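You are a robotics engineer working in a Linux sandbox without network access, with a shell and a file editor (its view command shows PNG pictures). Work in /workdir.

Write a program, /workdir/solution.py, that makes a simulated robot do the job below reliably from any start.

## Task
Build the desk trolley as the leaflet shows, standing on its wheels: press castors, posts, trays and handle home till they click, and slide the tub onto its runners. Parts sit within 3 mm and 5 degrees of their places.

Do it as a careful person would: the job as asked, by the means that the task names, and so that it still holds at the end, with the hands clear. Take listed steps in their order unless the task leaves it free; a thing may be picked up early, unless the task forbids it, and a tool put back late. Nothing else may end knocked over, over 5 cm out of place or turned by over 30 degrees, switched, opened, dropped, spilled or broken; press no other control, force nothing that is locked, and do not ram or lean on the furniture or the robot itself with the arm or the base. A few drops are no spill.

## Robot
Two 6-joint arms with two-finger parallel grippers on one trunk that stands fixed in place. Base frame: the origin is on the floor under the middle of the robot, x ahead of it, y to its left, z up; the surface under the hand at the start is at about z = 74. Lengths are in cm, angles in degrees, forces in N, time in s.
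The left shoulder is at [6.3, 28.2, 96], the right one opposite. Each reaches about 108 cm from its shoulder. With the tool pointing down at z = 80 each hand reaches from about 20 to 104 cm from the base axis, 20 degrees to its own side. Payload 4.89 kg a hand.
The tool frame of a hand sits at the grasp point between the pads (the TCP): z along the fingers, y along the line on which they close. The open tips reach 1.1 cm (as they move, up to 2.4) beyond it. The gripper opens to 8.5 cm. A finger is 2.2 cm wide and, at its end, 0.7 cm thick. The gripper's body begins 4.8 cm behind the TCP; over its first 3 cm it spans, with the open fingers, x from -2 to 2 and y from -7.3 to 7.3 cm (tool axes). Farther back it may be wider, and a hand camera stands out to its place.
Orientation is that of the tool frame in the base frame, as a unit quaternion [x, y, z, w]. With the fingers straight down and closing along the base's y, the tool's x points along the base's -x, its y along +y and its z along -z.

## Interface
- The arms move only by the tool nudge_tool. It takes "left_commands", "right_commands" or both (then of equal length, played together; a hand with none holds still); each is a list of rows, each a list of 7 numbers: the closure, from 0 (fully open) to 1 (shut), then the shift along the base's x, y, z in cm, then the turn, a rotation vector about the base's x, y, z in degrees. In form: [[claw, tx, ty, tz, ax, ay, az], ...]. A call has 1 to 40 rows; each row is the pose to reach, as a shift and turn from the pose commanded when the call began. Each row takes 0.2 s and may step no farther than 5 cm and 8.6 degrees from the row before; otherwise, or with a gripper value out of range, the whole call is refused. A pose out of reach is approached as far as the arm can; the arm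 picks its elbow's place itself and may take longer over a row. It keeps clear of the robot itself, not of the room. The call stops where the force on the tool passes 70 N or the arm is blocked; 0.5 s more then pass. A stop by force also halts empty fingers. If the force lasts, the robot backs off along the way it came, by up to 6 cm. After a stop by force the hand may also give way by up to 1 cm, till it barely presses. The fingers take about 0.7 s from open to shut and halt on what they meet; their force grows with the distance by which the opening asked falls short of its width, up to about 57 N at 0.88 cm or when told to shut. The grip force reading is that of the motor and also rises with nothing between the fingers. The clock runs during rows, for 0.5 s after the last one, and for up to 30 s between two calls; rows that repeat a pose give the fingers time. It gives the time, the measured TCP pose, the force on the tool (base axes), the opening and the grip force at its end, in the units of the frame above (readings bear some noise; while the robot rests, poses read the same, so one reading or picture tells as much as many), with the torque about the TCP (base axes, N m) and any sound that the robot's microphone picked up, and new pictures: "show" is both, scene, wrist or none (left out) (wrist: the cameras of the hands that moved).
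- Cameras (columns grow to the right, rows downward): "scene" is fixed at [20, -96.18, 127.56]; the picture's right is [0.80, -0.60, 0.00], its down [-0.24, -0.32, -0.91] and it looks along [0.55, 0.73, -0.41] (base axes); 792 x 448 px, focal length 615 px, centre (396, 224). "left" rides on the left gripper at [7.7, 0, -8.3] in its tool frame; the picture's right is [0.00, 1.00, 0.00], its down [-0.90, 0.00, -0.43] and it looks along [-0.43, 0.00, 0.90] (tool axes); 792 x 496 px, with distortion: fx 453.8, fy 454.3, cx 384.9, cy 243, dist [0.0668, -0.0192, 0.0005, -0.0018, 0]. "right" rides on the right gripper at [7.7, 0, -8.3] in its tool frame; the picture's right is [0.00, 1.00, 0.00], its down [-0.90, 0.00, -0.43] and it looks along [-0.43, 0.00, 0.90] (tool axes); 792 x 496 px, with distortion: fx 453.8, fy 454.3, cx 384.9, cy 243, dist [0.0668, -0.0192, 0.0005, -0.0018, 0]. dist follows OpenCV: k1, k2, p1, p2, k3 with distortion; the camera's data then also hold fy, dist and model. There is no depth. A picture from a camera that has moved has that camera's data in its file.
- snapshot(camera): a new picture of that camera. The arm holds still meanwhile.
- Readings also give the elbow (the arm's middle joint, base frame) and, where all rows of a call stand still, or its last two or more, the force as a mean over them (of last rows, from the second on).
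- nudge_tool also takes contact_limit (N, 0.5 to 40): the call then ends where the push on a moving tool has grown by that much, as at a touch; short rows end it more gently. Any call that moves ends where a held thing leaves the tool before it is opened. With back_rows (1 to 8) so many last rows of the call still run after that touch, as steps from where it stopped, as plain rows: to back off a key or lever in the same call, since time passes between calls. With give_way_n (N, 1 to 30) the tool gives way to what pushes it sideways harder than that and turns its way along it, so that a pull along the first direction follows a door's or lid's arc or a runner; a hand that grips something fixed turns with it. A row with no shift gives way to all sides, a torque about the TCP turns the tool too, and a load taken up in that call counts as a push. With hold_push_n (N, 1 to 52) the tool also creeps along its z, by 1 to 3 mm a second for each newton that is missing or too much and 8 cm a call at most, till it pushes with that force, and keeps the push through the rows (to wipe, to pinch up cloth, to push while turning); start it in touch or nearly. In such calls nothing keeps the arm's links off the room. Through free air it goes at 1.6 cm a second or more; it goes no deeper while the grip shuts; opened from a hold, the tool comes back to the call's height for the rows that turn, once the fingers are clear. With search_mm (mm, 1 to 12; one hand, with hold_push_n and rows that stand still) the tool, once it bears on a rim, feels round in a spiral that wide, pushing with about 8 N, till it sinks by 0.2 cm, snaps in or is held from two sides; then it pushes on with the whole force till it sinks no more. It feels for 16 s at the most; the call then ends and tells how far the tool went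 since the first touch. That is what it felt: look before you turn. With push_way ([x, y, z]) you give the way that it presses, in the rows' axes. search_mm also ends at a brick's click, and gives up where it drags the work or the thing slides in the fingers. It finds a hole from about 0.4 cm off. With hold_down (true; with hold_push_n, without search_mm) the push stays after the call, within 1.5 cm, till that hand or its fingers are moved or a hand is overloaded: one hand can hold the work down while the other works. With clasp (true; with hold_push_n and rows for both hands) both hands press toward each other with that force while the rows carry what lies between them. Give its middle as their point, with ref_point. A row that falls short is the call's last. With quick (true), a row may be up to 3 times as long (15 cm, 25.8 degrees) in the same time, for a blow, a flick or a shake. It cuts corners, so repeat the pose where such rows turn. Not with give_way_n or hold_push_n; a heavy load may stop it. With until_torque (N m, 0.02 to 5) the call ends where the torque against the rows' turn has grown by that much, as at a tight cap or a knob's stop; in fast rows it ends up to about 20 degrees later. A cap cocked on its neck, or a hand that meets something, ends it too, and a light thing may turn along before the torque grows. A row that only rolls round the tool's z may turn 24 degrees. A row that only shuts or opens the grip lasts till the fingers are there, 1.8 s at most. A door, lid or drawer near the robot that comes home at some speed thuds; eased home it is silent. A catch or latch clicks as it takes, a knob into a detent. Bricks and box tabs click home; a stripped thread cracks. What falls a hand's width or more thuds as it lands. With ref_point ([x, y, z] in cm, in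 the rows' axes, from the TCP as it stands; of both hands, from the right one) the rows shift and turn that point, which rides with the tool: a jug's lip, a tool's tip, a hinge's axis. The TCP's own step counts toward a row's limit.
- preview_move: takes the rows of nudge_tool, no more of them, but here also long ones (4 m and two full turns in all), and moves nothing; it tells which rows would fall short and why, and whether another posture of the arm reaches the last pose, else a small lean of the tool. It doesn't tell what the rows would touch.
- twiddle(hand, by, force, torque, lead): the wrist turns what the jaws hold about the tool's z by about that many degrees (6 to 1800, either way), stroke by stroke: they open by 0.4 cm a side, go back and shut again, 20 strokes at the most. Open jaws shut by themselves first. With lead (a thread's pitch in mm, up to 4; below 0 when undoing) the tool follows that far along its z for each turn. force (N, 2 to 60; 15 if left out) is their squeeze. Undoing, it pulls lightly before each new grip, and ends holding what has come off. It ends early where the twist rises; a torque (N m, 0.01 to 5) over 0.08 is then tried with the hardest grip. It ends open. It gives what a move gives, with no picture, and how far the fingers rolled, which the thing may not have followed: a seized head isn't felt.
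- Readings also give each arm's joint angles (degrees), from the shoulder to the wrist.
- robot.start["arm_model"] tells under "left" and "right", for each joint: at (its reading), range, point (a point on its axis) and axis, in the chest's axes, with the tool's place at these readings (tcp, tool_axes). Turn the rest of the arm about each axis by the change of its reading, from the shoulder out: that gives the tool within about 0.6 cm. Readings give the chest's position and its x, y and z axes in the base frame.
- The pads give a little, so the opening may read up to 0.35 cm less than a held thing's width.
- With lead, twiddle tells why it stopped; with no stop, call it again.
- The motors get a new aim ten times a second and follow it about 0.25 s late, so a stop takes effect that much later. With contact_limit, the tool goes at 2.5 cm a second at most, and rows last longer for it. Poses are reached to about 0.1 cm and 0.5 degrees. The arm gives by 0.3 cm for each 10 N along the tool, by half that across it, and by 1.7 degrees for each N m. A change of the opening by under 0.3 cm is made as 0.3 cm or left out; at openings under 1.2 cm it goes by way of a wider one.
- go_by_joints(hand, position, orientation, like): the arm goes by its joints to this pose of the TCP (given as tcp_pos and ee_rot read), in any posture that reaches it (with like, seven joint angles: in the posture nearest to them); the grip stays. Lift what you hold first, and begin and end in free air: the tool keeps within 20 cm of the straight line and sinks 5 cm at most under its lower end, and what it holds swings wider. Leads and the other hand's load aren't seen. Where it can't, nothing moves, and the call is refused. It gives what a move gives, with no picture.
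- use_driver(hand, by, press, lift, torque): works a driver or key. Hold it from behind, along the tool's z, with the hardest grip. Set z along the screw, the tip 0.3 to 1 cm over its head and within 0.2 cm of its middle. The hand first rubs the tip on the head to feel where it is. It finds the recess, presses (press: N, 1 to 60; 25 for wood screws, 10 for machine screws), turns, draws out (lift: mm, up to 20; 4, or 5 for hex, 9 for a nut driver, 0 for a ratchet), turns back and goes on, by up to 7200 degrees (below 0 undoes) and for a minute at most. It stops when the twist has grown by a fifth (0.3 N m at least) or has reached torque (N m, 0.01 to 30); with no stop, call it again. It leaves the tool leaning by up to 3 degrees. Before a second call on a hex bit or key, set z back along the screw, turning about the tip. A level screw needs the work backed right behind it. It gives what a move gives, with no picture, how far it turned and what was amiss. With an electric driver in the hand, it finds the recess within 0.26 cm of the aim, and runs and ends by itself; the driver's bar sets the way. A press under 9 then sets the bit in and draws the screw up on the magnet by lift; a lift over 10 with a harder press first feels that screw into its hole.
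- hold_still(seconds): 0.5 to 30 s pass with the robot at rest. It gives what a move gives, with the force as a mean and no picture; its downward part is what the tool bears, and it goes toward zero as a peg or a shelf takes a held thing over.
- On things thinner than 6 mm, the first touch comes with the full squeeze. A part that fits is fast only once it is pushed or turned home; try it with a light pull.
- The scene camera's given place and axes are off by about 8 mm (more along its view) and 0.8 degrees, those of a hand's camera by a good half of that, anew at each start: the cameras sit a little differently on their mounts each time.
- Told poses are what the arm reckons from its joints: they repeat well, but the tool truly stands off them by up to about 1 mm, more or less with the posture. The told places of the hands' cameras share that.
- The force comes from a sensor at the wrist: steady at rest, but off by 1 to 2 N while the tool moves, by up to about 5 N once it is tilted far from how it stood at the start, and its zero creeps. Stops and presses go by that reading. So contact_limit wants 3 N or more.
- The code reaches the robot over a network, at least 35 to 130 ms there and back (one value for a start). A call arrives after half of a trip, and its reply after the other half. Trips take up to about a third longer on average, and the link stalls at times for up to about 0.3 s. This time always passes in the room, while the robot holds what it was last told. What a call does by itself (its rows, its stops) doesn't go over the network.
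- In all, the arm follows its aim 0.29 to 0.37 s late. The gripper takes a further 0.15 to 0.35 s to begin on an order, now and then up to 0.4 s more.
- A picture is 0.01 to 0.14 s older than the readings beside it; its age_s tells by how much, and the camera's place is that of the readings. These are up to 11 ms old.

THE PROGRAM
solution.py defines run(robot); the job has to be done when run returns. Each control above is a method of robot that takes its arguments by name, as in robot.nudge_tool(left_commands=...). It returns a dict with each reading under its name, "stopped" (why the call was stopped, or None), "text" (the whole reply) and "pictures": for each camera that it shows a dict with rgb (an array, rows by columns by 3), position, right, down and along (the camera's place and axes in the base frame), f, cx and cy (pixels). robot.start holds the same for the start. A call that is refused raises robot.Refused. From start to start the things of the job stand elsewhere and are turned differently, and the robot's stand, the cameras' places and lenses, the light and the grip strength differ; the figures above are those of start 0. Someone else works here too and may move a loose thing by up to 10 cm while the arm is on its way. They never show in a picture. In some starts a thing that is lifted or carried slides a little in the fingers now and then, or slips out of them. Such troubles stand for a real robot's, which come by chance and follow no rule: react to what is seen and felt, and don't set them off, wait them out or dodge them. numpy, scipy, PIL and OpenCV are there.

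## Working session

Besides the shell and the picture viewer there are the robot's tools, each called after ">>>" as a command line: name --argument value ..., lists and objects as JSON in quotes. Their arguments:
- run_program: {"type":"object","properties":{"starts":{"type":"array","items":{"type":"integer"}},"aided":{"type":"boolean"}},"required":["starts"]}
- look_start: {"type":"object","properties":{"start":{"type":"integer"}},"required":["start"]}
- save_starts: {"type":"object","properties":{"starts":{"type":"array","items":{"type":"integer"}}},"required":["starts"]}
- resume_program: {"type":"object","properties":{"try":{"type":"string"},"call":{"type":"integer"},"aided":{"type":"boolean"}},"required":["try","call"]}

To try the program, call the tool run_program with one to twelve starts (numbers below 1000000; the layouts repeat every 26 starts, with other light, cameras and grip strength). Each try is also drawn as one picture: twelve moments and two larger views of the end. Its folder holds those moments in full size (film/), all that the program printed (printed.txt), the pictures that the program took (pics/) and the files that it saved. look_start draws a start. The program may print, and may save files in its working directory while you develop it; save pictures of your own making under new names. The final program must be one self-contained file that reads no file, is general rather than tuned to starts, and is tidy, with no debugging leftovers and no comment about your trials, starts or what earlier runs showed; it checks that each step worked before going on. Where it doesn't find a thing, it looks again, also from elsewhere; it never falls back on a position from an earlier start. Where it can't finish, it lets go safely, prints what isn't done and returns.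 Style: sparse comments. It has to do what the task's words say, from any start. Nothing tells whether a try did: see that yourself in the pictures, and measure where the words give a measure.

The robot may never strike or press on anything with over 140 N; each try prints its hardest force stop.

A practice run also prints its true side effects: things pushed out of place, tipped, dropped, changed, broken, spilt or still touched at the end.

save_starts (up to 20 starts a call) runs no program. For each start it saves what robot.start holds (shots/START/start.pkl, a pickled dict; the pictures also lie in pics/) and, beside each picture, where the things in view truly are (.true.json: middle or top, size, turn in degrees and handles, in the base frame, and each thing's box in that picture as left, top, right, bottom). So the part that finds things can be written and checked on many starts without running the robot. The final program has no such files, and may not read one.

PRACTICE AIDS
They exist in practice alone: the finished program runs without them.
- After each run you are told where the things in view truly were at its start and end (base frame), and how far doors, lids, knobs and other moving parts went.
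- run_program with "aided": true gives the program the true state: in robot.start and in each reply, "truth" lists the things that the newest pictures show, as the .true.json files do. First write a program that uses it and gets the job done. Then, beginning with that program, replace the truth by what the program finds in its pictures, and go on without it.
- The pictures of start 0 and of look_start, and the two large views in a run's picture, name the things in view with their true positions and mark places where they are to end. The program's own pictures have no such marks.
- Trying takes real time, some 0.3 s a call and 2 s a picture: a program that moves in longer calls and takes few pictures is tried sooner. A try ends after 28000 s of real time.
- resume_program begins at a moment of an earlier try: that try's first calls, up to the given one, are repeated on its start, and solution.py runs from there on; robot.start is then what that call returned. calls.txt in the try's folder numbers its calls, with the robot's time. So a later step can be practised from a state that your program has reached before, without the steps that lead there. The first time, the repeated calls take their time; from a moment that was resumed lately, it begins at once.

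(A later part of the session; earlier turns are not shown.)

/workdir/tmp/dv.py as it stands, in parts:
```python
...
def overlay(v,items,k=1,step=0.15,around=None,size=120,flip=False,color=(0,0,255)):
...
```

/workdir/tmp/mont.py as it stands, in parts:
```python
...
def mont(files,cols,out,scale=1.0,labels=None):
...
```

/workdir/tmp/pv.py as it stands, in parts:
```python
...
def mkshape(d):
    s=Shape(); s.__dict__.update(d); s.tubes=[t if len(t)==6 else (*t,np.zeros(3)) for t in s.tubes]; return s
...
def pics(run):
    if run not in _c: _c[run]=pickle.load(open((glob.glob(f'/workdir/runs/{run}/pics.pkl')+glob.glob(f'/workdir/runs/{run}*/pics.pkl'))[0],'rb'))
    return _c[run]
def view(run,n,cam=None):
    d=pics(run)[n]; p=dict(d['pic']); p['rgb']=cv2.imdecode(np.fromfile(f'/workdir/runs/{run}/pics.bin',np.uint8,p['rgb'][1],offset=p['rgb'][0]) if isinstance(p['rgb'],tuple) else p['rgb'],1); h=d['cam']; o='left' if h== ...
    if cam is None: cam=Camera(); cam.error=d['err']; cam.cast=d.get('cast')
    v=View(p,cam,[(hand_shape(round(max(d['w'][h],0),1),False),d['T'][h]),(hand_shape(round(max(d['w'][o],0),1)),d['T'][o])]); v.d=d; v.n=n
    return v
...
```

>>> run_program --starts '[219,231,227,217,229,232,233,209,211,213,214,210]'

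```text
start 219: the program ran to its end; ended at 1568 s after 834 calls; force stops 0; side effects: none; picture: runs/058_start219/film.png
truly, at the start (base frame, cm): desk trolley base middle [86.5, -6.5, 75.3], turned -90.0 degrees; small hanging tub middle [81.3, -46.9, 75.8], turned -81.0 degrees; small castor middle [73.0, -16.8, 74.7], turned 162.0 degrees; small castor middle [75.6, -6.2, 74.7], turned -92.0 degrees; small castor middle [76.4, -2.2, 74.7], turned -150.0 degrees; short post middle [73.6, 38.6, 79.5], turned -89.0 degrees; short post middle [73.8, 33.6, 79.5], turned -89.0 degrees; short post middle [73.9, 28.6, 79.5], turned -89.0 degrees; short post middle [74.0, 23.6, 79.5], turned -89.0 degrees; desk trolley shelf middle [97.1, 28.4, 75.3], turned -102.0 degrees; desk trolley top middle [105.2, -42.0, 75.8], turned -150.0 degrees; small push handle middle [67.7, 5.1, 75.4], turned -130.0 degrees; short post middle [79.0, 38.7, 79.5], turned -89.0 degrees; short post middle [79.2, 33.7, 79.5], turned -89.0 degrees; short post middle [79.3, 28.7, 79.5], turned -89.0 degrees; short post middle [79.4, 23.7, 79.5], turned -89.0 degrees
truly, at the end (base frame, cm): desk trolley base middle [83.6, -5.9, 80.4], turned 91.0 degrees; small hanging tub middle [83.6, -6.1, 97.0], turned -89.0 degrees; small castor middle [77.7, 3.1, 78.2], turned 135.0 degrees; small castor middle [78.2, -15.3, 78.2], turned -123.0 degrees; short post middle [89.1, 3.4, 95.5], turned 34.0 degrees; short post middle [77.7, 3.1, 95.5], turned 120.0 degrees; desk trolley shelf middle [83.6, -5.9, 90.5], turned -89.0 degrees; desk trolley top middle [83.6, -5.9, 100.1], turned -89.0 degrees; short post middle [89.1, 3.4, 85.4], turned -73.0 degrees;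 short post middle [77.7, 3.1, 85.4], turned -116.0 degrees; post block middle [76.4, 31.2, 74.9], turned -89.0 degrees; castor block middle [74.5, -27.0, 74.8], turned -90.0 degrees
truly, parts that move: small castor wheel turns from 0 (shut) to 360 (open) degrees: -1 at the start, -1 to 80.6 on the way, 62.6 at the end; small castor hood turns from 0 (shut) to 360 (open) degrees: -98.2 at the start, -117.3 to 115.9 on the way, -12.7 at the end; small castor hood turns from 0 (shut) to 360 (open) degrees: -2.8 at the start, -2.8 to 2.6 on the way, 2.6 at the end; small castor hood turns from 0 (shut) to 360 (open) degrees: 115.9 at the start, 115.9 to 117.9 on the way, 117.9 at the end; small castor hood turns from 0 (shut) to 360 (open) degrees: -103.1 at the start, -105.4 to -103.1 on the way, -105.4 at the end; small castor hood turns from 0 (shut) to 360 (open) degrees: 112.4 at the start, 104 to 112.4 on the way, 104 at the end; small castor hood turns from 0 (shut) to 360 (open) degrees: -1.4 at the start, -1.4 to -1.4 on the way, -1.4 at the end; small castor hood turns from 0 (shut) to 360 (open) degrees: 118.3 at the start, 116.5 to 118.4 on the way, 116.5 at the end
the fingers missed the shelf; looking again
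The trolley is built.

start 231: the program ran to its end; ended at 1706 s after 903 calls; force stops 0; side effects: none; picture: runs/058_start231/film.png
truly, at the start (base frame, cm): desk trolley base middle [86.5, -21.5, 75.3], turned -90.0 degrees; small hanging tub middle [88.9, -67.5, 75.8], turned -9.0 degrees; small castor middle [93.1, -48.3, 74.7], turned 156.0 degrees; small castor middle [89.3, -37.2, 74.7], turned -61.0 degrees; small castor middle [71.0, -22.7, 74.7], turned 36.0 degrees; small castor middle [98.1, -36.1, 74.7], turned -30.0 degrees; short post middle [76.6, 17.6, 79.5], turned -88.0 degrees; short post middle [76.8, 12.6, 79.5], turned -88.0 degrees; short post middle [76.9, 7.6, 79.5], turned -88.0 degrees; short post middle [77.0, 2.6, 79.5], turned -88.0 degrees; desk trolley shelf middle [98.5, 17.3, 75.3], turned 77.0 degrees; desk trolley top middle [109.0, -49.5, 75.8], turned -89.0 degrees; small push handle middle [100.8, -15.7, 75.7], turned -151.0 degrees; short post middle [82.0, 17.8, 79.5], turned -88.0 degrees; short post middle [82.2, 12.8, 79.5], turned -88.0 degrees; short post middle [82.3, 7.8, 79.5], turned -88.0 degrees
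truly, at the end (base frame, cm): desk trolley base middle [85.6, -20.7, 80.4], turned -81.0 degrees; small hanging tub middle [85.5, -20.6, 97.0], turned 98.0 degrees; small castor middle [78.6, -12.4, 78.2], turned 151.0 degrees; small castor middle [81.3, -30.6, 78.2], turned -121.0 degrees; short post middle [81.3, -30.6, 85.4], turned 116.0 degrees; short post middle [92.6, -28.9, 85.4], turned 99.0 degrees; desk trolley shelf middle [85.6, -20.7, 90.5], turned 99.0 degrees; desk trolley top middle [85.6, -20.7, 100.1], turned -81.0 degrees; small push handle middle [87.1, -31.0, 104.4], turned -81.0 degrees; short post middle [78.6, -12.4, 85.4], turned -65.0 degrees; short post middle [78.5, -12.4, 95.5], turned -65.0 degrees; short post middle [81.3, -30.6, 95.5], turned -172.0 degrees; short post middle [92.6, -28.9, 95.5], turned 42.0 degrees; castor block middle [74.5, -42.0, 74.8], turned -90.0 degrees
The trolley is built.

start 227: the program ran to its end; ended at 1553 s after 798 calls; force stops 0; side effects: none; picture: runs/058_start227/film.png
truly, at the start (base frame, cm): desk trolley base middle [81.5, -11.5, 75.3], turned -90.0 degrees; small hanging tub middle [69.4, -57.5, 75.8], turned 13.0 degrees; small castor middle [71.4, -46.4, 74.6], turned -30.0 degrees; small castor middle [63.0, -42.7, 74.7], turned 131.0 degrees; small castor middle [85.7, -31.9, 74.7], turned 105.0 degrees; small castor middle [69.3, -19.8, 74.7], turned -113.0 degrees; short post middle [67.7, 27.1, 79.5], turned -91.0 degrees; short post middle [67.6, 22.1, 79.5], turned -91.0 degrees; short post middle [67.5, 17.1, 79.5], turned -91.0 degrees; short post middle [67.4, 12.1, 79.5], turned -91.0 degrees; desk trolley shelf middle [97.8, 22.6,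 75.3], turned 90.0 degrees; desk trolley top middle [87.8, -46.1, 75.8], turned 93.0 degrees; small push handle middle [83.9, 4.1, 75.7], turned -92.0 degrees; short post middle [73.1, 27.0, 79.5], turned -91.0 degrees; short post middle [73.0, 22.0, 79.5], turned -91.0 degrees; short post middle [72.9, 17.0, 79.5], turned -91.0 degrees
truly, at the end (base frame, cm): desk trolley base middle [79.2, -14.0, 80.4], turned -110.0 degrees; small hanging tub middle [79.2, -14.0, 97.0], turned -111.0 degrees; small castor middle [77.0, -3.4, 78.2], turned 109.0 degrees; small castor middle [70.6, -20.6, 78.2], turned -154.0 degrees; short post middle [87.7, -7.4, 85.4], turned -7.0 degrees; short post middle [77.0, -3.4, 85.4], turned -82.0 degrees; short post middle [70.6, -20.6, 85.4], turned -22.0 degrees; desk trolley shelf middle [79.2, -14.0, 90.5], turned 70.0 degrees; desk trolley top middle [79.2, -14.0, 100.1], turned -110.0 degrees; short post middle [77.0, -3.4, 95.5], turned -37.0 degrees; short post middle [70.6, -20.6, 95.5], turned -65.0 degrees; short post middle [87.7, -7.4, 95.5], turned 113.0 degrees; castor block middle [69.5, -32.0, 74.8], turned -90.0 degrees; small castor hood middle [70.0, -21.0, 76.2], turned to -1.3 degrees (shut 0.0, open 360.0); small castor wheel middle [69.8, -21.1, 75.5], turned to 45.1 degrees (shut 0.0, open 360.0)
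truly, parts that move: small castor hood turns from 0 (shut) to 360 (open) degrees: 0 at the start, -115.7 to 145.4 on the way, -1.3 at the end; small castor wheel turns from 0 (shut) to 360 (open) degrees: -0.6 at the start, -1 to 78.7 on the way, 45.1 at the end
The trolley is built.

start 217: the program ran to its end; ended at 1778 s after 906 calls; force stops 0; side effects: none; picture: runs/058_start217/film.png
truly, at the start (base frame, cm): desk trolley base middle [76.5, -6.5, 75.3], turned -90.0 degrees; small hanging tub middle [65.5, -45.9, 75.8], turned -122.0 degrees; small castor middle [86.1, -22.2, 75.3], turned -124.0 degrees; small castor middle [56.9, -26.7, 74.7], turned 112.0 degrees; small castor middle [65.1, -8.3, 74.7], turned 83.0 degrees; short post middle [60.0, 34.6, 79.5], turned -83.0 degrees; short post middle [60.7, 29.7, 79.5], turned -83.0 degrees; short post middle [61.3, 24.7, 79.5], turned -83.0 degrees; short post middle [62.0, 19.8, 79.5], turned -83.0 degrees; desk trolley shelf middle [82.9, 29.5, 75.3], turned 108.0 degrees; desk trolley top middle [85.5, -36.8, 75.8], turned -106.0 degrees; small push handle middle [61.8, 6.2, 76.0], turned 18.0 degrees; short post middle [65.4, 35.3, 79.5], turned -83.0 degrees; short post middle [66.0, 30.4, 79.5], turned -83.0 degrees; short post middle [66.7, 25.4, 79.5], turned -83.0 degrees; short post middle [67.3, 20.4, 79.5], turned -83.0 degrees
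truly, at the end (base frame, cm): desk trolley base middle [74.1, -6.8, 80.4], turned -92.0 degrees; small hanging tub middle [74.2, -6.8, 97.0], turned 88.0 degrees; small castor middle [68.2, -15.9, 78.2], turned -134.0 degrees; small castor middle [68.7, 2.5, 78.2], turned 126.0 degrees; small castor middle [79.6, -16.2, 78.2], turned -43.0 degrees; short post middle [68.2, -15.9, 85.4], turned -101.0 degrees; short post middle [80.1, 2.2, 95.5], turned 47.0 degrees; short post middle [68.7, 2.5, 85.4], turned -128.0 degrees; short post middle [80.1, 2.2, 85.4], turned 81.0 degrees; desk trolley shelf middle [74.1, -6.8, 90.5], turned -92.0 degrees; desk trolley top middle [74.1, -6.8, 100.1], turned -92.0 degrees; small push handle middle [73.9, -17.2, 104.4], turned -92.0 degrees; short post middle [68.7, 2.5, 95.5], turned -70.0 degrees; short post middle [79.6, -16.2, 85.4], turned -53.0 degrees; short post middle [68.2, -15.9, 95.5], turned 80.0 degrees; post block middle [63.7, 27.5, 74.9], turned -83.0 degrees
truly, parts that move: small castor wheel turns from 0 (shut) to 360 (open) degrees: 2.2 at the start, -11.9 to 56.1 on the way, 47.3 at the end; small castor hood turns from 0 (shut) to 360 (open) degrees: -0.2 at the start, -114.9 to 104.7 on the way, -104.8 at the end; small castor hood turns from 0 (shut) to 360 (open) degrees: -105.5 at the start, -105.5 to -105.5 on the way, -105.5 at the end; small castor hood turns from 0 (shut) to 360 (open) degrees: 76.2 at the start, 76.2 to 76.2 on the way, 76.2 at the end; small castor hood turns from 0 (shut) to 360 (open) degrees: -2 at the start, -2 to -2 on the way, -2 at the end; small castor hood turns from 0 (shut) to 360 (open) degrees: -105.9 at the start, -106.8 to -103 on the way, -103 at the end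; small castor hood turns from 0 (shut) to 360 (open) degrees: -6.8 at the start, -7.7 to -6.8 on the way, -7.7 at the end; small castor hood turns from 0 (shut) to 360 (open) degrees: -7.6 at the start, -8.3 to -7.6 on the way, -8.3 at the end
there is no room for the fingers at the handle; looking again
The trolley is built.

start 229: the program ran to its end; ended at 1527 s after 789 calls; force stops 0; side effects: none; picture: runs/058_start229/film.png
truly, at the start (base frame, cm): desk trolley base middle [86.5, -21.5, 75.3], turned -90.0 degrees; small hanging tub middle [78.6, -57.2, 75.8], turned 92.0 degrees; small castor middle [84.0, -43.9, 74.7], turned 122.0 degrees; small castor middle [97.5, -13.9, 74.7], turned -35.0 degrees; small castor middle [88.1, -39.6, 74.7], turned -134.0 degrees; small castor middle [68.7, -20.1, 74.7], turned 91.0 degrees; short post middle [74.6, 20.9, 79.5], turned -95.0 degrees; short post middle [74.2, 15.9, 79.5], turned -95.0 degrees; short post middle [73.8, 11.0, 79.5], turned -95.0 degrees; short post middle [73.3, 6.0, 79.5], turned -95.0 degrees; desk trolley shelf middle [91.6, 15.0, 75.3], turned -92.0 degrees; desk trolley top middle [101.5, -51.2, 75.8], turned -64.0 degrees; small push handle middle [86.5, -5.7, 75.9], turned 96.0 degrees; short post middle [80.0, 20.5, 79.5], turned -95.0 degrees; short post middle [79.6, 15.5, 79.5], turned -95.0 degrees; short post middle [79.1, 10.5, 79.5], turned -95.0 degrees
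truly, at the end (base frame, cm): desk trolley base middle [84.0, -23.8, 80.4], turned -90.0 degrees; small hanging tub middle [83.9, -23.8, 97.0], turned 90.0 degrees; small castor middle [78.3, -14.6, 78.2], turned 137.0 degrees; small castor middle [78.2, -33.0, 78.2], turned -144.0 degrees; short post middle [78.3, -14.6, 85.4], turned 84.0 degrees; short post middle [78.2, -33.0, 85.4], turned 131.0 degrees; short post middle [89.6, -33.0, 85.4], turned -37.0 degrees; desk trolley shelf middle [84.0, -23.8, 90.5], turned -90.0 degrees; desk trolley top middle [84.0, -23.8, 100.1], turned -90.0 degrees; short post middle [78.3, -14.6, 95.5], turned 10.0 degrees; short post middle [89.7, -14.6, 95.5], turned -18.0 degrees; castor block middle [74.5, -42.0, 74.8], turned -90.0 degrees; small castor hood middle [78.8, -33.5, 76.2], turned to -102.7 degrees (shut 0.0, open 360.0)
truly, parts that move: small castor wheel turns from 0 (shut) to 360 (open) degrees: -0.2 at the start, -84.3 to -0.2 on the way, -84.3 at the end; small castor hood turns from 0 (shut) to 360 (open) degrees: -84.2 at the start, -169.5 to 141.5 on the way, -102.7 at the end
The trolley is built.

start 232: the program ran to its end; ended at 1475 s after 772 calls; force stops 0; side effects: none; picture: runs/058_start232/film.png
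truly, at the start (base frame, cm): desk trolley base middle [76.5, -1.5, 75.3], turned -90.0 degrees; small hanging tub middle [65.2, -46.6, 75.8], turned -174.0 degrees; small castor middle [65.5, -4.9, 74.7], turned -74.0 degrees; small castor middle [59.2, -3.9, 74.7], turned -77.0 degrees; small castor middle [70.9, -31.7, 74.6], turned 98.0 degrees; small castor middle [62.6, -11.1, 74.7], turned 86.0 degrees; short post middle [61.3, 43.2, 79.5], turned -84.0 degrees; short post middle [61.8, 38.2, 79.5], turned -84.0 degrees; short post middle [62.3, 33.2, 79.5], turned -84.0 degrees; short post middle [62.8, 28.2, 79.5], turned -84.0 degrees; desk trolley shelf middle [89.7, 28.3, 75.3], turned 134.0 degrees; desk trolley top middle [85.4, -31.3, 75.8], turned -93.0 degrees; small push handle middle [67.6, 19.3, 78.3], turned -87.0 degrees; short post middle [66.7, 43.7, 79.5], turned -84.0 degrees; short post middle [67.2, 38.7, 79.5], turned -84.0 degrees; short post middle [67.7, 33.8, 79.5], turned -84.0 degrees
truly, at the end (base frame, cm): desk trolley base middle [74.9, 1.7, 80.4], turned -89.0 degrees; small hanging tub middle [74.8, 1.7, 97.0], turned -89.0 degrees; small castor middle [69.3, -7.6, 78.2], turned -131.0 degrees; small castor middle [80.7, -7.4, 78.2], turned -44.0 degrees; short post middle [69.1, 10.8, 95.5], turned -142.0 degrees; desk trolley shelf middle [74.9, 1.7, 90.5], turned -89.0 degrees; desk trolley top middle [74.9, 1.7, 100.1], turned -89.0 degrees; small push handle middle [75.1, -8.7, 104.4], turned -89.0 degrees; short post middle [69.3, -7.6, 95.5], turned -39.0 degrees; short post middle [69.1, 10.8, 85.4], turned 143.0 degrees; short post middle [69.3, -7.6, 85.4], turned -52.0 degrees; post block middle [64.7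, 36.0, 74.9], turned -84.0 degrees; castor block middle [64.5, -22.0, 74.8], turned -90.0 degrees; handle block middle [67.5, 20.6, 74.9], turned -87.0 degrees
truly, parts that move: small castor hood turns from 0 (shut) to 360 (open) degrees: -0.1 at the start, -98.6 to 168.9 on the way, -75.1 at the end; small castor wheel turns from 0 (shut) to 360 (open) degrees: -20.7 at the start, -20.7 to 85.9 on the way, 1.8 at the end
The trolley is built.

start 233: the program ran to its end; ended at 1513 s after 798 calls; force stops 0; side effects: none; picture: runs/058_start233/film.png
truly, at the start (base frame, cm): desk trolley base middle [86.5, -16.5, 75.3], turned -90.0 degrees; small hanging tub middle [76.7, -53.6, 75.8], turned 10.0 degrees; small castor middle [71.2, -20.8, 74.7], turned -144.0 degrees; small castor middle [98.4, -11.3, 74.7], turned -15.0 degrees; small castor middle [67.3, -24.7, 74.7], turned 133.0 degrees; small castor middle [96.8, -31.1, 74.7], turned -28.0 degrees; short post middle [76.3, 29.3, 79.5], turned -100.0 degrees; short post middle [75.5, 24.4, 79.5], turned -100.0 degrees; short post middle [74.6, 19.4, 79.5], turned -100.0 degrees; short post middle [73.8, 14.5, 79.5], turned -100.0 degrees; desk trolley shelf middle [98.9, 17.8, 75.3], turned -177.0 degrees; desk trolley top middle [100.5, -53.6, 75.8], turned -50.0 degrees; small push handle middle [72.4, -7.9, 75.7], turned 45.0 degrees; short post middle [81.6, 28.4, 79.5], turned -100.0 degrees; short post middle [80.8, 23.5, 79.5], turned -100.0 degrees; short post middle [80.0, 18.5, 79.5], turned -100.0 degrees
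truly, at the end (base frame, cm): desk trolley base middle [83.5, -16.2, 80.4], turned -90.0 degrees; small hanging tub middle [83.4, -16.1, 97.0], turned -90.0 degrees; small castor middle [77.9, -6.9, 78.2], turned 142.0 degrees; short post middle [77.7, -25.3, 95.5], turned 142.0 degrees; short post middle [89.1, -25.4, 85.4], turned 108.0 degrees; short post middle [89.1, -25.4, 95.5], turned 155.0 degrees; desk trolley shelf middle [83.5, -16.2, 90.5], turned 90.0 degrees; desk trolley top middle [83.5, -16.2, 100.1], turned -90.0 degrees; small push handle middle [83.4, -26.6, 104.4], turned -90.0 degrees; short post middle [77.9, -6.9, 95.5], turned 139.0 degrees; short post middle [77.9, -6.9, 85.4], turned -179.0 degrees; short post middle [77.7, -25.3, 85.4], turned 170.0 degrees; castor block middle [74.5, -37.0, 74.8], turned -90.0 degrees
The trolley is built.

start 209: the program ran to its end; ended at 1608 s after 894 calls; force stops 0; side effects: none; picture: runs/058_start209/film.png
truly, at the start (base frame, cm): desk trolley base middle [86.5, -11.5, 75.3], turned -90.0 degrees; small hanging tub middle [78.9, -60.9, 75.8], turned 1.0 degrees; small castor middle [74.2, -17.1, 74.7], turned -139.0 degrees; small castor middle [84.2, -47.3, 74.7], turned 51.0 degrees; small castor middle [82.9, -43.4, 74.7], turned -149.0 degrees; small castor middle [70.7, -10.1, 74.7], turned 41.0 degrees; short post middle [72.2, 31.8, 79.5], turned -80.0 degrees; short post middle [73.0, 26.9, 79.5], turned -80.0 degrees; short post middle [73.9, 22.0, 79.5], turned -80.0 degrees; short post middle [74.7, 17.0, 79.5], turned -80.0 degrees; desk trolley shelf middle [95.5, 31.6, 75.3], turned -105.0 degrees; desk trolley top middle [97.8, -44.2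, 75.8], turned -81.0 degrees; small push handle middle [99.2, -0.3, 75.7], turned 176.0 degrees; short post middle [77.5, 32.7, 79.5], turned -80.0 degrees; short post middle [78.3, 27.8, 79.5], turned -80.0 degrees; short post middle [79.2, 22.9, 79.5], turned -80.0 degrees
truly, at the end (base frame, cm): desk trolley base middle [84.0, -11.5, 80.4], turned 89.0 degrees; small hanging tub middle [84.0, -11.5, 97.0], turned -91.0 degrees; small castor middle [78.4, -2.3, 78.2], turned 132.0 degrees; short post middle [78.5, -2.3, 95.5], turned 6.0 degrees; short post middle [78.2, -20.7, 95.5], turned 41.0 degrees; short post middle [89.6, -20.8, 85.4], turned -37.0 degrees; short post middle [89.6, -20.8, 95.5], turned 39.0 degrees; desk trolley shelf middle [84.0, -11.5, 90.5], turned -91.0 degrees; desk trolley top middle [84.0, -11.5, 100.1], turned -91.0 degrees; small push handle middle [83.9, -22.0, 104.4], turned -91.0 degrees; short post middle [78.2, -20.7, 85.4], turned -131.0 degrees; short post middle [89.8, -2.4, 85.4], turned 162.0 degrees; short post middle [78.4, -2.3, 85.4], turned 10.0 degrees; castor block middle [74.5, -32.0, 74.8], turned -90.0 degrees
truly, parts that move: small castor wheel turns from 0 (shut) to 360 (open) degrees: -0.4 at the start, -0.4 to 9.1 on the way, 9.1 at the end; small castor hood turns from 0 (shut) to 360 (open) degrees: 105.8 at the start, -141.8 to 121.8 on the way, -5.3 at the end
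the fingers missed the castor; looking again
The trolley is built.

start 211: the program ran to its end; ended at 1758 s after 953 calls; force stops 0; side effects: none; picture: runs/058_start211/film.png
truly, at the start (base frame, cm): desk trolley base middle [81.5, -6.5, 75.3], turned -90.0 degrees; small hanging tub middle [69.8, -50.0, 75.8], turned 84.0 degrees; small castor middle [63.5, -6.1, 74.7], turned 136.0 degrees; small castor middle [69.2, -17.7, 74.7], turned -13.0 degrees; small castor middle [94.4, -24.9, 74.7], turned -105.0 degrees; short post middle [66.6, 38.8, 79.5], turned -96.0 degrees; short post middle [66.1, 33.8, 79.5], turned -96.0 degrees; short post middle [65.5, 28.9, 79.5], turned -96.0 degrees; short post middle [64.9, 23.9, 79.5], turned -96.0 degrees; desk trolley shelf middle [91.0, 33.8, 75.3], turned -139.0 degrees; desk trolley top middle [92.1, -41.0, 75.8], turned -17.0 degrees; small push handle middle [95.2, 1.0, 75.7], turned 163.0 degrees; short post middle [72.0, 38.2, 79.5], turned -96.0 degrees; short post middle [71.4, 33.2, 79.5], turned -96.0 degrees; short post middle [70.9, 28.3, 79.5], turned -96.0 degrees; short post middle [70.3, 23.3, 79.5], turned -96.0 degrees
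truly, at the end (base frame, cm): desk trolley base middle [78.6, -6.6, 80.4], turned -90.0 degrees; small castor middle [72.9, -15.8, 78.2], turned -135.0 degrees; small castor middle [72.9, 2.6, 78.2], turned 136.0 degrees; short post middle [72.9, 2.6, 95.5], turned -111.0 degrees; short post middle [84.3, -15.8, 85.4], turned -95.0 degrees; short post middle [84.3, -15.8, 95.5], turned 1.0 degrees; desk trolley shelf middle [78.6, -6.6, 90.5], turned 90.0 degrees; desk trolley top middle [78.6, -6.6, 100.1], turned -90.0 degrees; small push handle middle [78.6, -17.0, 104.4], turned -90.0 degrees; short post middle [72.9, 2.6, 85.4], turned -98.0 degrees; short post middle [72.9, -15.8, 95.5], turned 5.0 degrees; short post middle [72.9, -15.8, 85.4], turned 0.0 degrees; post block middle [68.5, 31.0, 74.9], turned -96.0 degrees; castor block middle [69.5, -27.0, 74.8], turned -90.0 degrees
truly, parts that move: small castor wheel turns from 0 (shut) to 360 (open) degrees: -1 at the start, -4 to 79.2 on the way, 32.9 at the end; small castor hood turns from 0 (shut) to 360 (open) degrees: 0 at the start, -109.4 to 120.2 on the way, -108.1 at the end; small castor wheel turns from 0 (shut) to 360 (open) degrees: 1 at the start, 1 to 1 on the way, 1 at the end; small castor wheel turns from 0 (shut) to 360 (open) degrees: -1 at the start, -1 to -1 on the way, -1 at the end; small castor hood turns from 0 (shut) to 360 (open) degrees: -94.9 at the start, -108.2 to -94.9 on the way, -108.2 at the end; small castor hood turns from 0 (shut) to 360 (open) degrees: 3.2 at the start, 3.2 to 20.9 on the way, 20.9 at the end; small castor hood turns from 0 (shut) to 360 (open) degrees: 103 at the start, 103 to 103 on the way, 103 at the end; small castor hood turns from 0 (shut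) to 360 (open) degrees: 120.2 at the start, 120.2 to 135.5 on the way, 135.5 at the end
the castor slipped out of the fingers; looking again
the post slipped out of the fingers; looking again
The trolley is built.

start 213: the program ran to its end; ended at 1534 s after 787 calls; force stops 0; side effects: none; picture: runs/058_start213/film.png
truly, at the start (base frame, cm): 
truly, at the end (base frame, cm): desk trolley base middle [78.9, -5.9, 80.4], turned -92.0 degrees; small hanging tub middle [78.8, -5.8, 97.0], turned -92.0 degrees; small castor middle [73.6, 3.6, 78.2], turned 133.0 degrees; small castor middle [72.8, -14.8, 78.2], turned -134.0 degrees; short post middle [72.8, -14.8, 85.4], turned -166.0 degrees; short post middle [84.2, -15.3, 85.4], turned -30.0 degrees; short post middle [72.8, -14.8, 95.5], turned 123.0 degrees; short post middle [84.2, -15.3, 95.5], turned 61.0 degrees; desk trolley shelf middle [78.9, -5.9, 90.5], turned 88.0 degrees; desk trolley top middle [78.9, -5.9, 100.1], turned -92.0 degrees; small push handle middle [78.5, -16.3, 104.4], turned -92.0 degrees; short post middle [85.0, 3.1, 85.4], turned 91.0 degrees; short post middle [73.6, 3.6, 85.4], turned 31.0 degrees; short post middle [73.6, 3.5, 95.5], turned -61.0 degrees; post block middle [69.9, 28.4, 74.9], turned -87.0 degrees; castor block middle [69.5, -27.0, 74.8], turned -90.0 degrees
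The trolley is built.

start 214: the program ran to its end; ended at 1712 s after 884 calls; force stops 0; side effects: none; picture: runs/058_start214/film.png
truly, at the start (base frame, cm): desk trolley base middle [86.5, -6.5, 75.3], turned -90.0 degrees; small hanging tub middle [80.6, -48.2, 75.8], turned -99.0 degrees; small castor middle [88.3, -32.4, 74.7], turned 53.0 degrees; small castor middle [101.0, -0.4, 74.7], turned -178.0 degrees; small castor middle [67.8, 2.0, 74.7], turned -177.0 degrees; small castor middle [70.3, -39.5, 74.7], turned -81.0 degrees; short post middle [71.2, 33.1, 79.5], turned -85.0 degrees; short post middle [71.6, 28.1, 79.5], turned -85.0 degrees; short post middle [72.0, 23.1, 79.5], turned -85.0 degrees; short post middle [72.4, 18.1, 79.5], turned -85.0 degrees; desk trolley shelf middle [96.4, 29.3, 75.3], turned -27.0 degrees; desk trolley top middle [101.1, -42.4, 75.8], turned -68.0 degrees; small push handle middle [67.0, -8.3, 75.7], turned 176.0 degrees; short post middle [76.6, 33.5, 79.5], turned -85.0 degrees; short post middle [77.0, 28.5, 79.5], turned -85.0 degrees; short post middle [77.4, 23.6, 79.5], turned -85.0 degrees
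truly, at the end (base frame, cm): desk trolley base middle [84.1, -8.4, 80.4], turned 91.0 degrees; small hanging tub middle [84.1, -8.3, 97.0], turned 91.0 degrees; small castor middle [78.3, 0.7, 78.2], turned 142.0 degrees; short post middle [78.3, 0.7, 85.4], turned -144.0 degrees; short post middle [90.0, -17.4, 95.5], turned 141.0 degrees; short post middle [78.6, -17.7, 85.4], turned 109.0 degrees; short post middle [90.0, -17.4, 85.4], turned 65.0 degrees; desk trolley shelf middle [84.1, -8.4, 90.5], turned -89.0 degrees; desk trolley top middle [84.1, -8.4, 100.1], turned -89.0 degrees; small push handle middle [84.3, -18.8, 104.4], turned -89.0 degrees; short post middle [78.2, 0.7, 95.5], turned 21.0 degrees; short post middle [78.6, -17.7, 95.5], turned -24.0 degrees; castor block middle [74.5, -27.0, 74.8], turned -90.0 degrees
truly, parts that move: small castor wheel turns from 0 (shut) to 360 (open) degrees: -0.4 at the start, -1 to 103.6 on the way, 101.6 at the end; small castor hood turns from 0 (shut) to 360 (open) degrees: 0 at the start, -142.9 to 101 on the way, -16.9 at the end; small castor hood turns from 0 (shut) to 360 (open) degrees: 93.6 at the start, 93.6 to 94.3 on the way, 94.3 at the end; small castor hood turns from 0 (shut) to 360 (open) degrees: 8.3 at the start, 8.3 to 8.3 on the way, 8.3 at the end; small castor hood turns from 0 (shut) to 360 (open) degrees: 5.8 at the start, 5.8 to 5.8 on the way, 5.8 at the end; small castor hood turns from 0 (shut) to 360 (open) degrees: 94.2 at the start, 94.2 to 94.2 on the way, 94.2 at the end; small castor hood turns from 0 (shut) to 360 (open) degrees: 1.2 at the start, -1.6 to 1.2 on the way, -1.6 at the end; small castor hood turns from 0 (shut) to 360 (open) degrees: 94.1 at the start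, 90.7 to 97.3 on the way, 90.7 at the end
the fingers didn't get to the castor; looking again
The trolley is built.

start 210: the program ran to its end; ended at 1683 s after 914 calls; force stops 0; side effects: none; picture: runs/058_start210/film.png
truly, at the start (base frame, cm): desk trolley base middle [86.5, -21.5, 75.3], turned -90.0 degrees; small hanging tub middle [73.9, -60.9, 75.8], turned 111.0 degrees; small castor middle [85.5, -45.8, 74.7], turned 86.0 degrees; small castor middle [72.9, -15.9, 74.7], turned -122.0 degrees; small castor middle [68.6, -31.7, 74.7], turned 49.0 degrees; short post middle [70.9, 20.6, 79.5], turned -95.0 degrees; short post middle [70.4, 15.6, 79.5], turned -95.0 degrees; short post middle [70.0, 10.7, 79.5], turned -95.0 degrees; short post middle [69.5, 5.7, 79.5], turned -95.0 degrees; desk trolley shelf middle [93.0, 21.5, 75.3], turned -101.0 degrees; desk trolley top middle [95.1, -52.9, 75.8], turned 90.0 degrees; small push handle middle [79.9, -4.2, 76.0], turned 110.0 degrees; short post middle [76.2, 20.1, 79.5], turned -95.0 degrees; short post middle [75.8, 15.2, 79.5], turned -95.0 degrees; short post middle [75.4, 10.2, 79.5], turned -95.0 degrees; short post middle [74.9, 5.2, 79.5], turned -95.0 degrees
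truly, at the end (base frame, cm): desk trolley base middle [83.9, -22.2, 80.4], turned -92.0 degrees; small hanging tub middle [84.0, -22.1, 97.0], turned 88.0 degrees; small castor middle [77.9, -31.2, 78.2], turned -142.0 degrees; small castor middle [78.5, -12.8, 78.2], turned 138.0 degrees; short post middle [78.5, -12.8, 95.5], turned 94.0 degrees; short post middle [89.3, -31.5, 95.5], turned -141.0 degrees; short post middle [89.9, -13.1, 85.4], turned 159.0 degrees; short post middle [78.5, -12.8, 85.4], turned -58.0 degrees; desk trolley shelf middle [83.9, -22.2, 90.5], turned -92.0 degrees; desk trolley top middle [83.9, -22.2, 100.1], turned -91.0 degrees; small push handle middle [83.6, -32.6, 104.4], turned -91.0 degrees; short post middle [89.9, -13.1, 95.5], turned -12.0 degrees; short post middle [77.9, -31.2, 95.5], turned 17.0 degrees; short post middle [89.3, -31.5, 85.4], turned 42.0 degrees; short post middle [77.9, -31.2, 85.4], turned 81.0 degrees; castor block middle [74.5, -42.0, 74.8], turned -90.0 degrees
truly, parts that move: small castor wheel turns from 0 (shut) to 360 (open) degrees: -1 at the start, -1 to -1 on the way, -1 at the end; small castor hood turns from 0 (shut) to 360 (open) degrees: 108.9 at the start, -100.6 to 140.9 on the way, -84 at the end
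the post slipped out of the fingers; looking again
the post slipped out of the fingers; looking again
The trolley is built.
```

View /workdir/runs/058_start211/film.png

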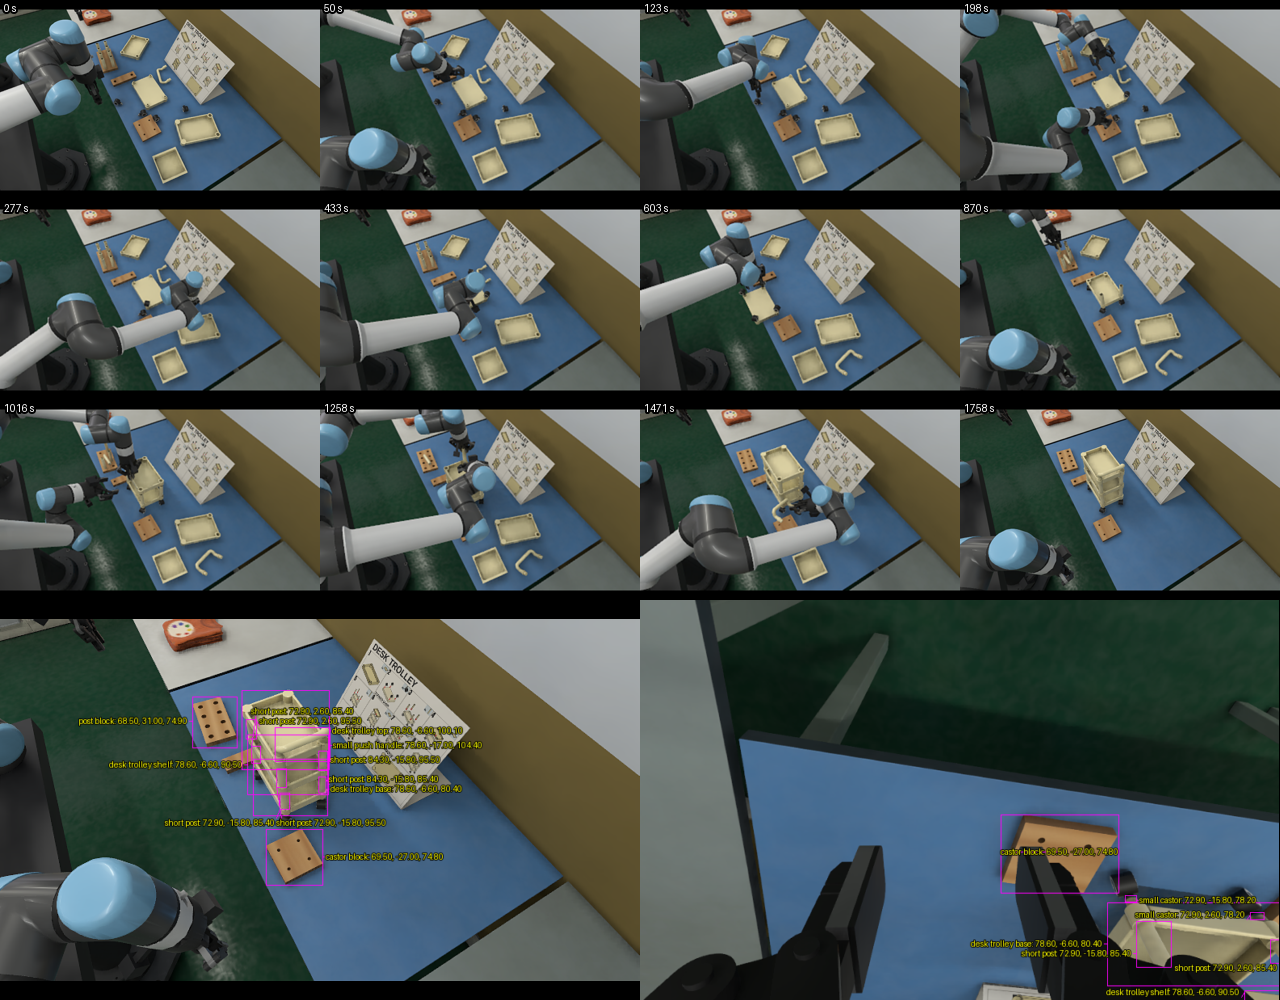

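```bash
cd /workdir/runs; for r in 058_start219 058_start217 058_start209 058_start214 058_start211 058_start210; do echo == $r; grep -E -B2 -A5 '!!' $r/log.txt | grep -v "^--" | cut -c1-200 | grep -v "recover$"; done
```

```text
== 058_start219
[412 p72 93s]    inspect -> shelf(97.07 28.51 74.02 y78.0 t0.0) pics [70, 71] scores [0.68, 0.72]
[421 p73 94s]    approach -> left shelf(97.22 28.53 74.04 y78.0 t0.7) G(w0.6 o3.0 c0.29) tool (90.83 29.75 77.60 y78.0 t175.1) pics [72] scores [0.72]
[424 p73 94s] !! close the fingers missed the shelf pics [72] scores [0.72]
[454 p85 100s]    take_stock -> base(83.62 -6.30 79.13 y-89.3 t0.1) top(105.13 -41.93 75.10 y-149.9 t0.0) tub(81.27 -46.81 74.02 y98.9 t0.0) handle(92.39 44.26 76.45 y95.0 t124.5) shelf(91.31 26.39 74
[454 p85 100s] mount_tray shelf 1
[454 p85 101s]    inspect -> shelf(91.31 26.39 74.00 y78.5 t0.0) pics [83, 82, 84] scores [0.92]
[461 p86 101s]    approach -> left shelf(91.44 26.23 73.96 y78.6 t0.1) G(w0.6 o3.0 c0.32) tool (85.12 27.93 77.76 y78.9 t170.4) pics [85] scores [0.78]
== 058_start217
[686 p110 138s] hand_over left  
[694 p112 141s]    measure -> handle(65.13 -27.27 86.23 y-38.1 t114.4) base(74.10 -6.87 79.01 y-91.0 t0.0) hold [-0.07  5.76  1.24]  pics [110, 111] scores [0.5]
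[698 p113 142s] !! approach there is no room for the fingers at the handle pics [112] scores [0.64]
[709 p116 144s] put_aside left
[709 p116 144s] set_down left (86.65 15.49 76.04 y-26.9 t124.6)
[716 p116 144s]    relax (83.25 10.75 77.17 y150.8 t165.1) [ 0.4 -1.4 -1.1] True
[747 p128 149s]    take_stock -> base(74.18 -6.85 79.14 y-91.2 t0.1) tub(65.46 -45.95 74.03 y58.0 t0.0) handle(86.25 15.60 76.02 y-28.9 t124.6) 3 0
== 058_start209
[144 p40 66s]    inspect -> castor(71.03 -9.93 75.07 y42.0 t51.9) pics [37, 38, 39] scores [0.66]
[150 p41 66s]    approach -> right castor(71.05 -9.91 74.98 y41.6 t51.9) G(w2.7 o4.2 c-0.00) tool (72.94 -8.30 76.99 y-138.7 t176.1) pics [40] scores [0.72]
[153 p41 66s] !! close the fingers missed the castor pics [40] scores [0.72]
[179 p53 80s]    take_stock -> base(86.67 -11.52 76.67 y89.4 t179.9) shelf(95.60 31.54 74.03 y74.6 t0.0) top(97.89 -44.26 75.16 y-80.9 t0.0) tub(79.02 -60.96 74.01 y1.2 t0.0) handle(101.90 -0.55 76.64
[179 p53 80s] mount_castor [9.2 5.7 0. ]
[189 p56 84s]    inspect -> castor(67.42 -12.47 75.05 y36.8 t51.8) pics [54, 53, 55] scores [0.67]
[196 p57 84s]    approach -> right castor(67.47 -12.41 74.94 y35.9 t51.1) G(w2.7 o4.2 c-0.00) tool (69.43 -11.01 76.93 y-144.2 t177.0) pics [56] scores [0.71]
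== 058_start214
[154 p43 66s]    inspect -> castor(70.43 -39.76 75.02 y-79.9 t51.9) pics [40, 42, 41] scores [0.64]
[160 p44 67s]    STOP row 3 (right hand): touch; the  [70.86, -42.62, 79.73] [-0.1, 0.6, -0.1]
[161 p44 67s] !! approach the fingers didn't get to the castor pics [43] scores [0.64]
[188 p56 83s]    take_stock -> base(86.49 -6.53 76.61 y90.1 t179.9) shelf(96.42 29.34 74.02 y153.3 t0.0) top(101.10 -42.37 75.11 y-68.5 t0.0) handle(69.66 -8.44 76.50 y176.6 t132.3) tub(80.54 -40.51 7
[188 p56 83s] mount_castor [-9.2 -5.7  0. ]
[195 p59 88s]    inspect -> castor(70.43 -39.75 75.04 y-81.3 t52.1) pics [58, 56, 57] scores [0.64]
[202 p60 88s]    approach -> right castor(70.40 -39.72 74.91 y-81.0 t51.8) G(w2.7 o3.4 c0.32) tool (70.70 -41.88 76.96 y-81.1 t171.8) pics [59] scores [0.71]
== 058_start211
[190 p48 73s]    STOP row 18 (right hand): the held t [70.3, -17.99, 85.73] [-0.7, 0.8, -1.2]
[190 p48 73s]    travel right (70.41 -17.99 81.43 y166.3 t136.2) -> (75.90 2.48 85.78 y-44.8 t155.0) [-1.24  3.  ] other (89.47 13.68 88.26 y79.6 t125.3)
[190 p48 73s] !! insert the castor slipped out of the fingers pics [47] scores [0.82]
[219 p60 87s]    take_stock -> base(81.72 -6.56 76.62 y90.4 t180.0) shelf(91.04 33.69 74.01 y41.5 t0.0) top(92.09 -41.13 75.12 y-16.8 t0.0) tub(69.87 -50.06 74.00 y83.6 t0.0) handle(97.85 0.20 76.52 y
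[219 p60 87s] mount_castor [ 9.2 -5.7  0. ]
[227 p63 92s]    inspect -> castor(70.30 -11.88 74.77 y-119.3 t89.0) pics [61, 60, 62] scores [0.69]
[236 p64 93s]    approach -> right castor(70.24 -11.91 74.78 y-131.9 t88.5) G(w2.7 o3.4 c0.32) tool (71.96 -9.87 76.91 y49.8 t163.3) pics [63] scores [0.81]
[403 p82 106s]    STOP row 4 (left hand): the held thi [66.11, 33.68, 95.98] [0.9, -0.3, -1.7]
[403 p82 106s]    travel left (66.13 33.67 87.15 y101.8 t160.0) -> (72.82 -15.90 92.47 y-135.2 t159.7) [-0.98  3.  ] other (46.02 -45.98 103.99 y-169.9 t170.0)
[403 p82 106s] !! insert the post slipped out of the fingers pics [81] scores [0.81]
[433 p94 112s]    take_stock -> base(78.55 -6.81 79.10 y90.3 t0.1) shelf(91.07 33.71 73.99 y41.4 t0.0) top(92.12 -41.10 75.10 y-16.8 t0.0) tub(69.89 -50.05 74.04 y83.6 t0.0) handle(87.72 -59.78 76.68 
[433 p94 112s] mount_post [-9.2  5.7  0. ] 0
[433 p94 114s]    inspect -> post(70.45 23.32 75.78 y5.5 t0.0) pics [90, 89, 88] scores [0.44]
[440 p95 115s]    approach -> left post(70.37 23.15 75.79 y5.8 t0.2) G(w2.0 o3.6 c0.17) tool (70.41 23.09 83.14 y125.8 t160.1) pics [94] scores [0.83]
== 058_start210
[333 p62 92s]    heard: thud
[333 p62 92s]    travel right (70.88 20.65 87.12 y151.2 t160.1) -> (89.06 -31.36 92.38 y-60.1 t160.5) [-1.36  3.  ] other (45.98 45.93 103.99 y170.1 t170.2)
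[333 p62 92s] !! insert the post slipped out of the fingers pics [61] scores [0.78]
[362 p74 102s]    take_stock -> base(83.38 -22.09 79.09 y89.8 t0.1) shelf(93.01 21.56 74.02 y78.7 t0.0) top(95.14 -52.89 75.13 y89.9 t0.0) tub(73.95 -60.89 74.01 y110.6 t0.0) handle(80.70 -6.76 75.56 
[362 p74 102s] mount_post [-9.2 -5.7  0. ] 0
[362 p74 103s]    inspect -> post(75.33 10.20 75.82 y-1.3 t0.0) pics [70, 69, 68, 62] scores [0.73]
[369 p75 104s]    approach -> right post(75.46 10.10 75.86 y-2.9 t0.1) G(w2.0 o3.6 c0.17) tool (75.41 10.10 83.15 y-63.3 t160.1) pics [74] scores [0.78]
[458 p84 110s]    close -> 1.99
[459 p84 110s]    STOP row 4 (right hand): the held th [69.68, 5.67, 87.19] [1.5, -0.5, 0.0]
[459 p84 110s] !! fetch the post slipped out of the fingers pics [83] scores [0.65]
[488 p96 119s]    take_stock -> base(83.42 -21.91 79.11 y88.7 t0.1) shelf(93.01 21.56 74.02 y78.7 t0.1) top(95.14 -52.90 75.13 y89.9 t0.0) tub(73.96 -60.92 74.02 y110.8 t0.0) handle(80.72 -6.76 75.56 
[488 p96 119s] mount_post [9.2 5.7 0. ] 0
[488 p96 119s]    inspect -> post(68.91 6.76 77.69 y89.9 t0.3) pics [90, 91, 84, 92] scores [0.54]
[496 p97 119s]    approach -> right post(68.94 7.03 77.60 y91.3 t0.2) G(w2.0 o3.6 c0.17) tool (69.05 7.08 84.94 y-103.6 t160.6) pics [96] scores [0.44]
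```

```bash
cd /workdir/tmp; tail -4 ../runs/058_start211/log.txt | cut -c1-200; sed -n '/^.459 /,/== step/p' ../runs/058_start210/log.txt | cut -c1-220 | tail -9; python3 - <<'E'
from pv import *
ims=[]
P=pics('058_start211')
for run,n in (('058_start211',len(P)-1),('058_start211',len(P)-2),('058_start210',96),('058_start210',90)):
    v=view(run,n); fits=[(mkshape(s),T) for s,T,_ in v.d['fits'][-2:]] if run.endswith('0') else []
    ims.append(overlay(v,fits,1,0.15,None,0,flip=True))
mont(ims,2,'/workdir/tmp/a.png',0.8)
E
```

```text
[933 p163 172s] push_tub
[937 p165 175s]    locate_tub -> (0.07 -5.33 0.04 y-0.9 t0.1) base(78.61 -6.53 79.20 y-89.7 t0.1) pics [163, 164] scores [0.65, 0.65]
[949 p167 178s]    locate_tub -> (0.02 -0.04 0.06 y0.0 t0.0) base(78.59 -6.65 79.16 y-90.0 t0.3) pics [165, 166] scores [0.69, 0.72]
[953 p167 178s] end
[498 p97 119s]    close -> 1.95
[506 p99 120s]    measure -> post(78.20 -12.73 84.28 y149.1 t0.9) base(83.43 -21.85 79.10 y88.7 t0.1) hold [ 3.   -0.01  7.55]  pics [97, 98] scores [0.42, 0.77]
[513 p101 121s]    measure -> post(77.93 -12.50 82.69 y149.5 t1.4) base(83.41 -21.80 79.04 y88.6 t0.1) hold [ 3.39 -0.01  8.56]  pics [99, 100] scores [0.73, 0.78]
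[520 p103 122s]    measure -> post(77.85 -12.36 83.77 y147.5 t1.2) base(83.45 -21.88 79.12 y88.5 t0.1) hold [ 3.33 -0.02  8.53]  pics [101, 102] scores [0.66, 0.79]
[524 p103 122s]    dip [-0.08 -0.01  0.35] [-0.6  0.5 -0.2]
[524 p103 122s]    insert -> [-0.08 -0.01  0.35] [-0.6  0.5 -0.2] tool (77.61 -12.29 91.20 y-47.1 t161.4)
[528 p103 122s]    heard: snap
[528 p103 122s]    relax (77.74 -12.31 90.81 y-46.9 t161.5) [-0.5  0.3 19.4] True
[531 p103 122s] == step 10 wall 1216
```

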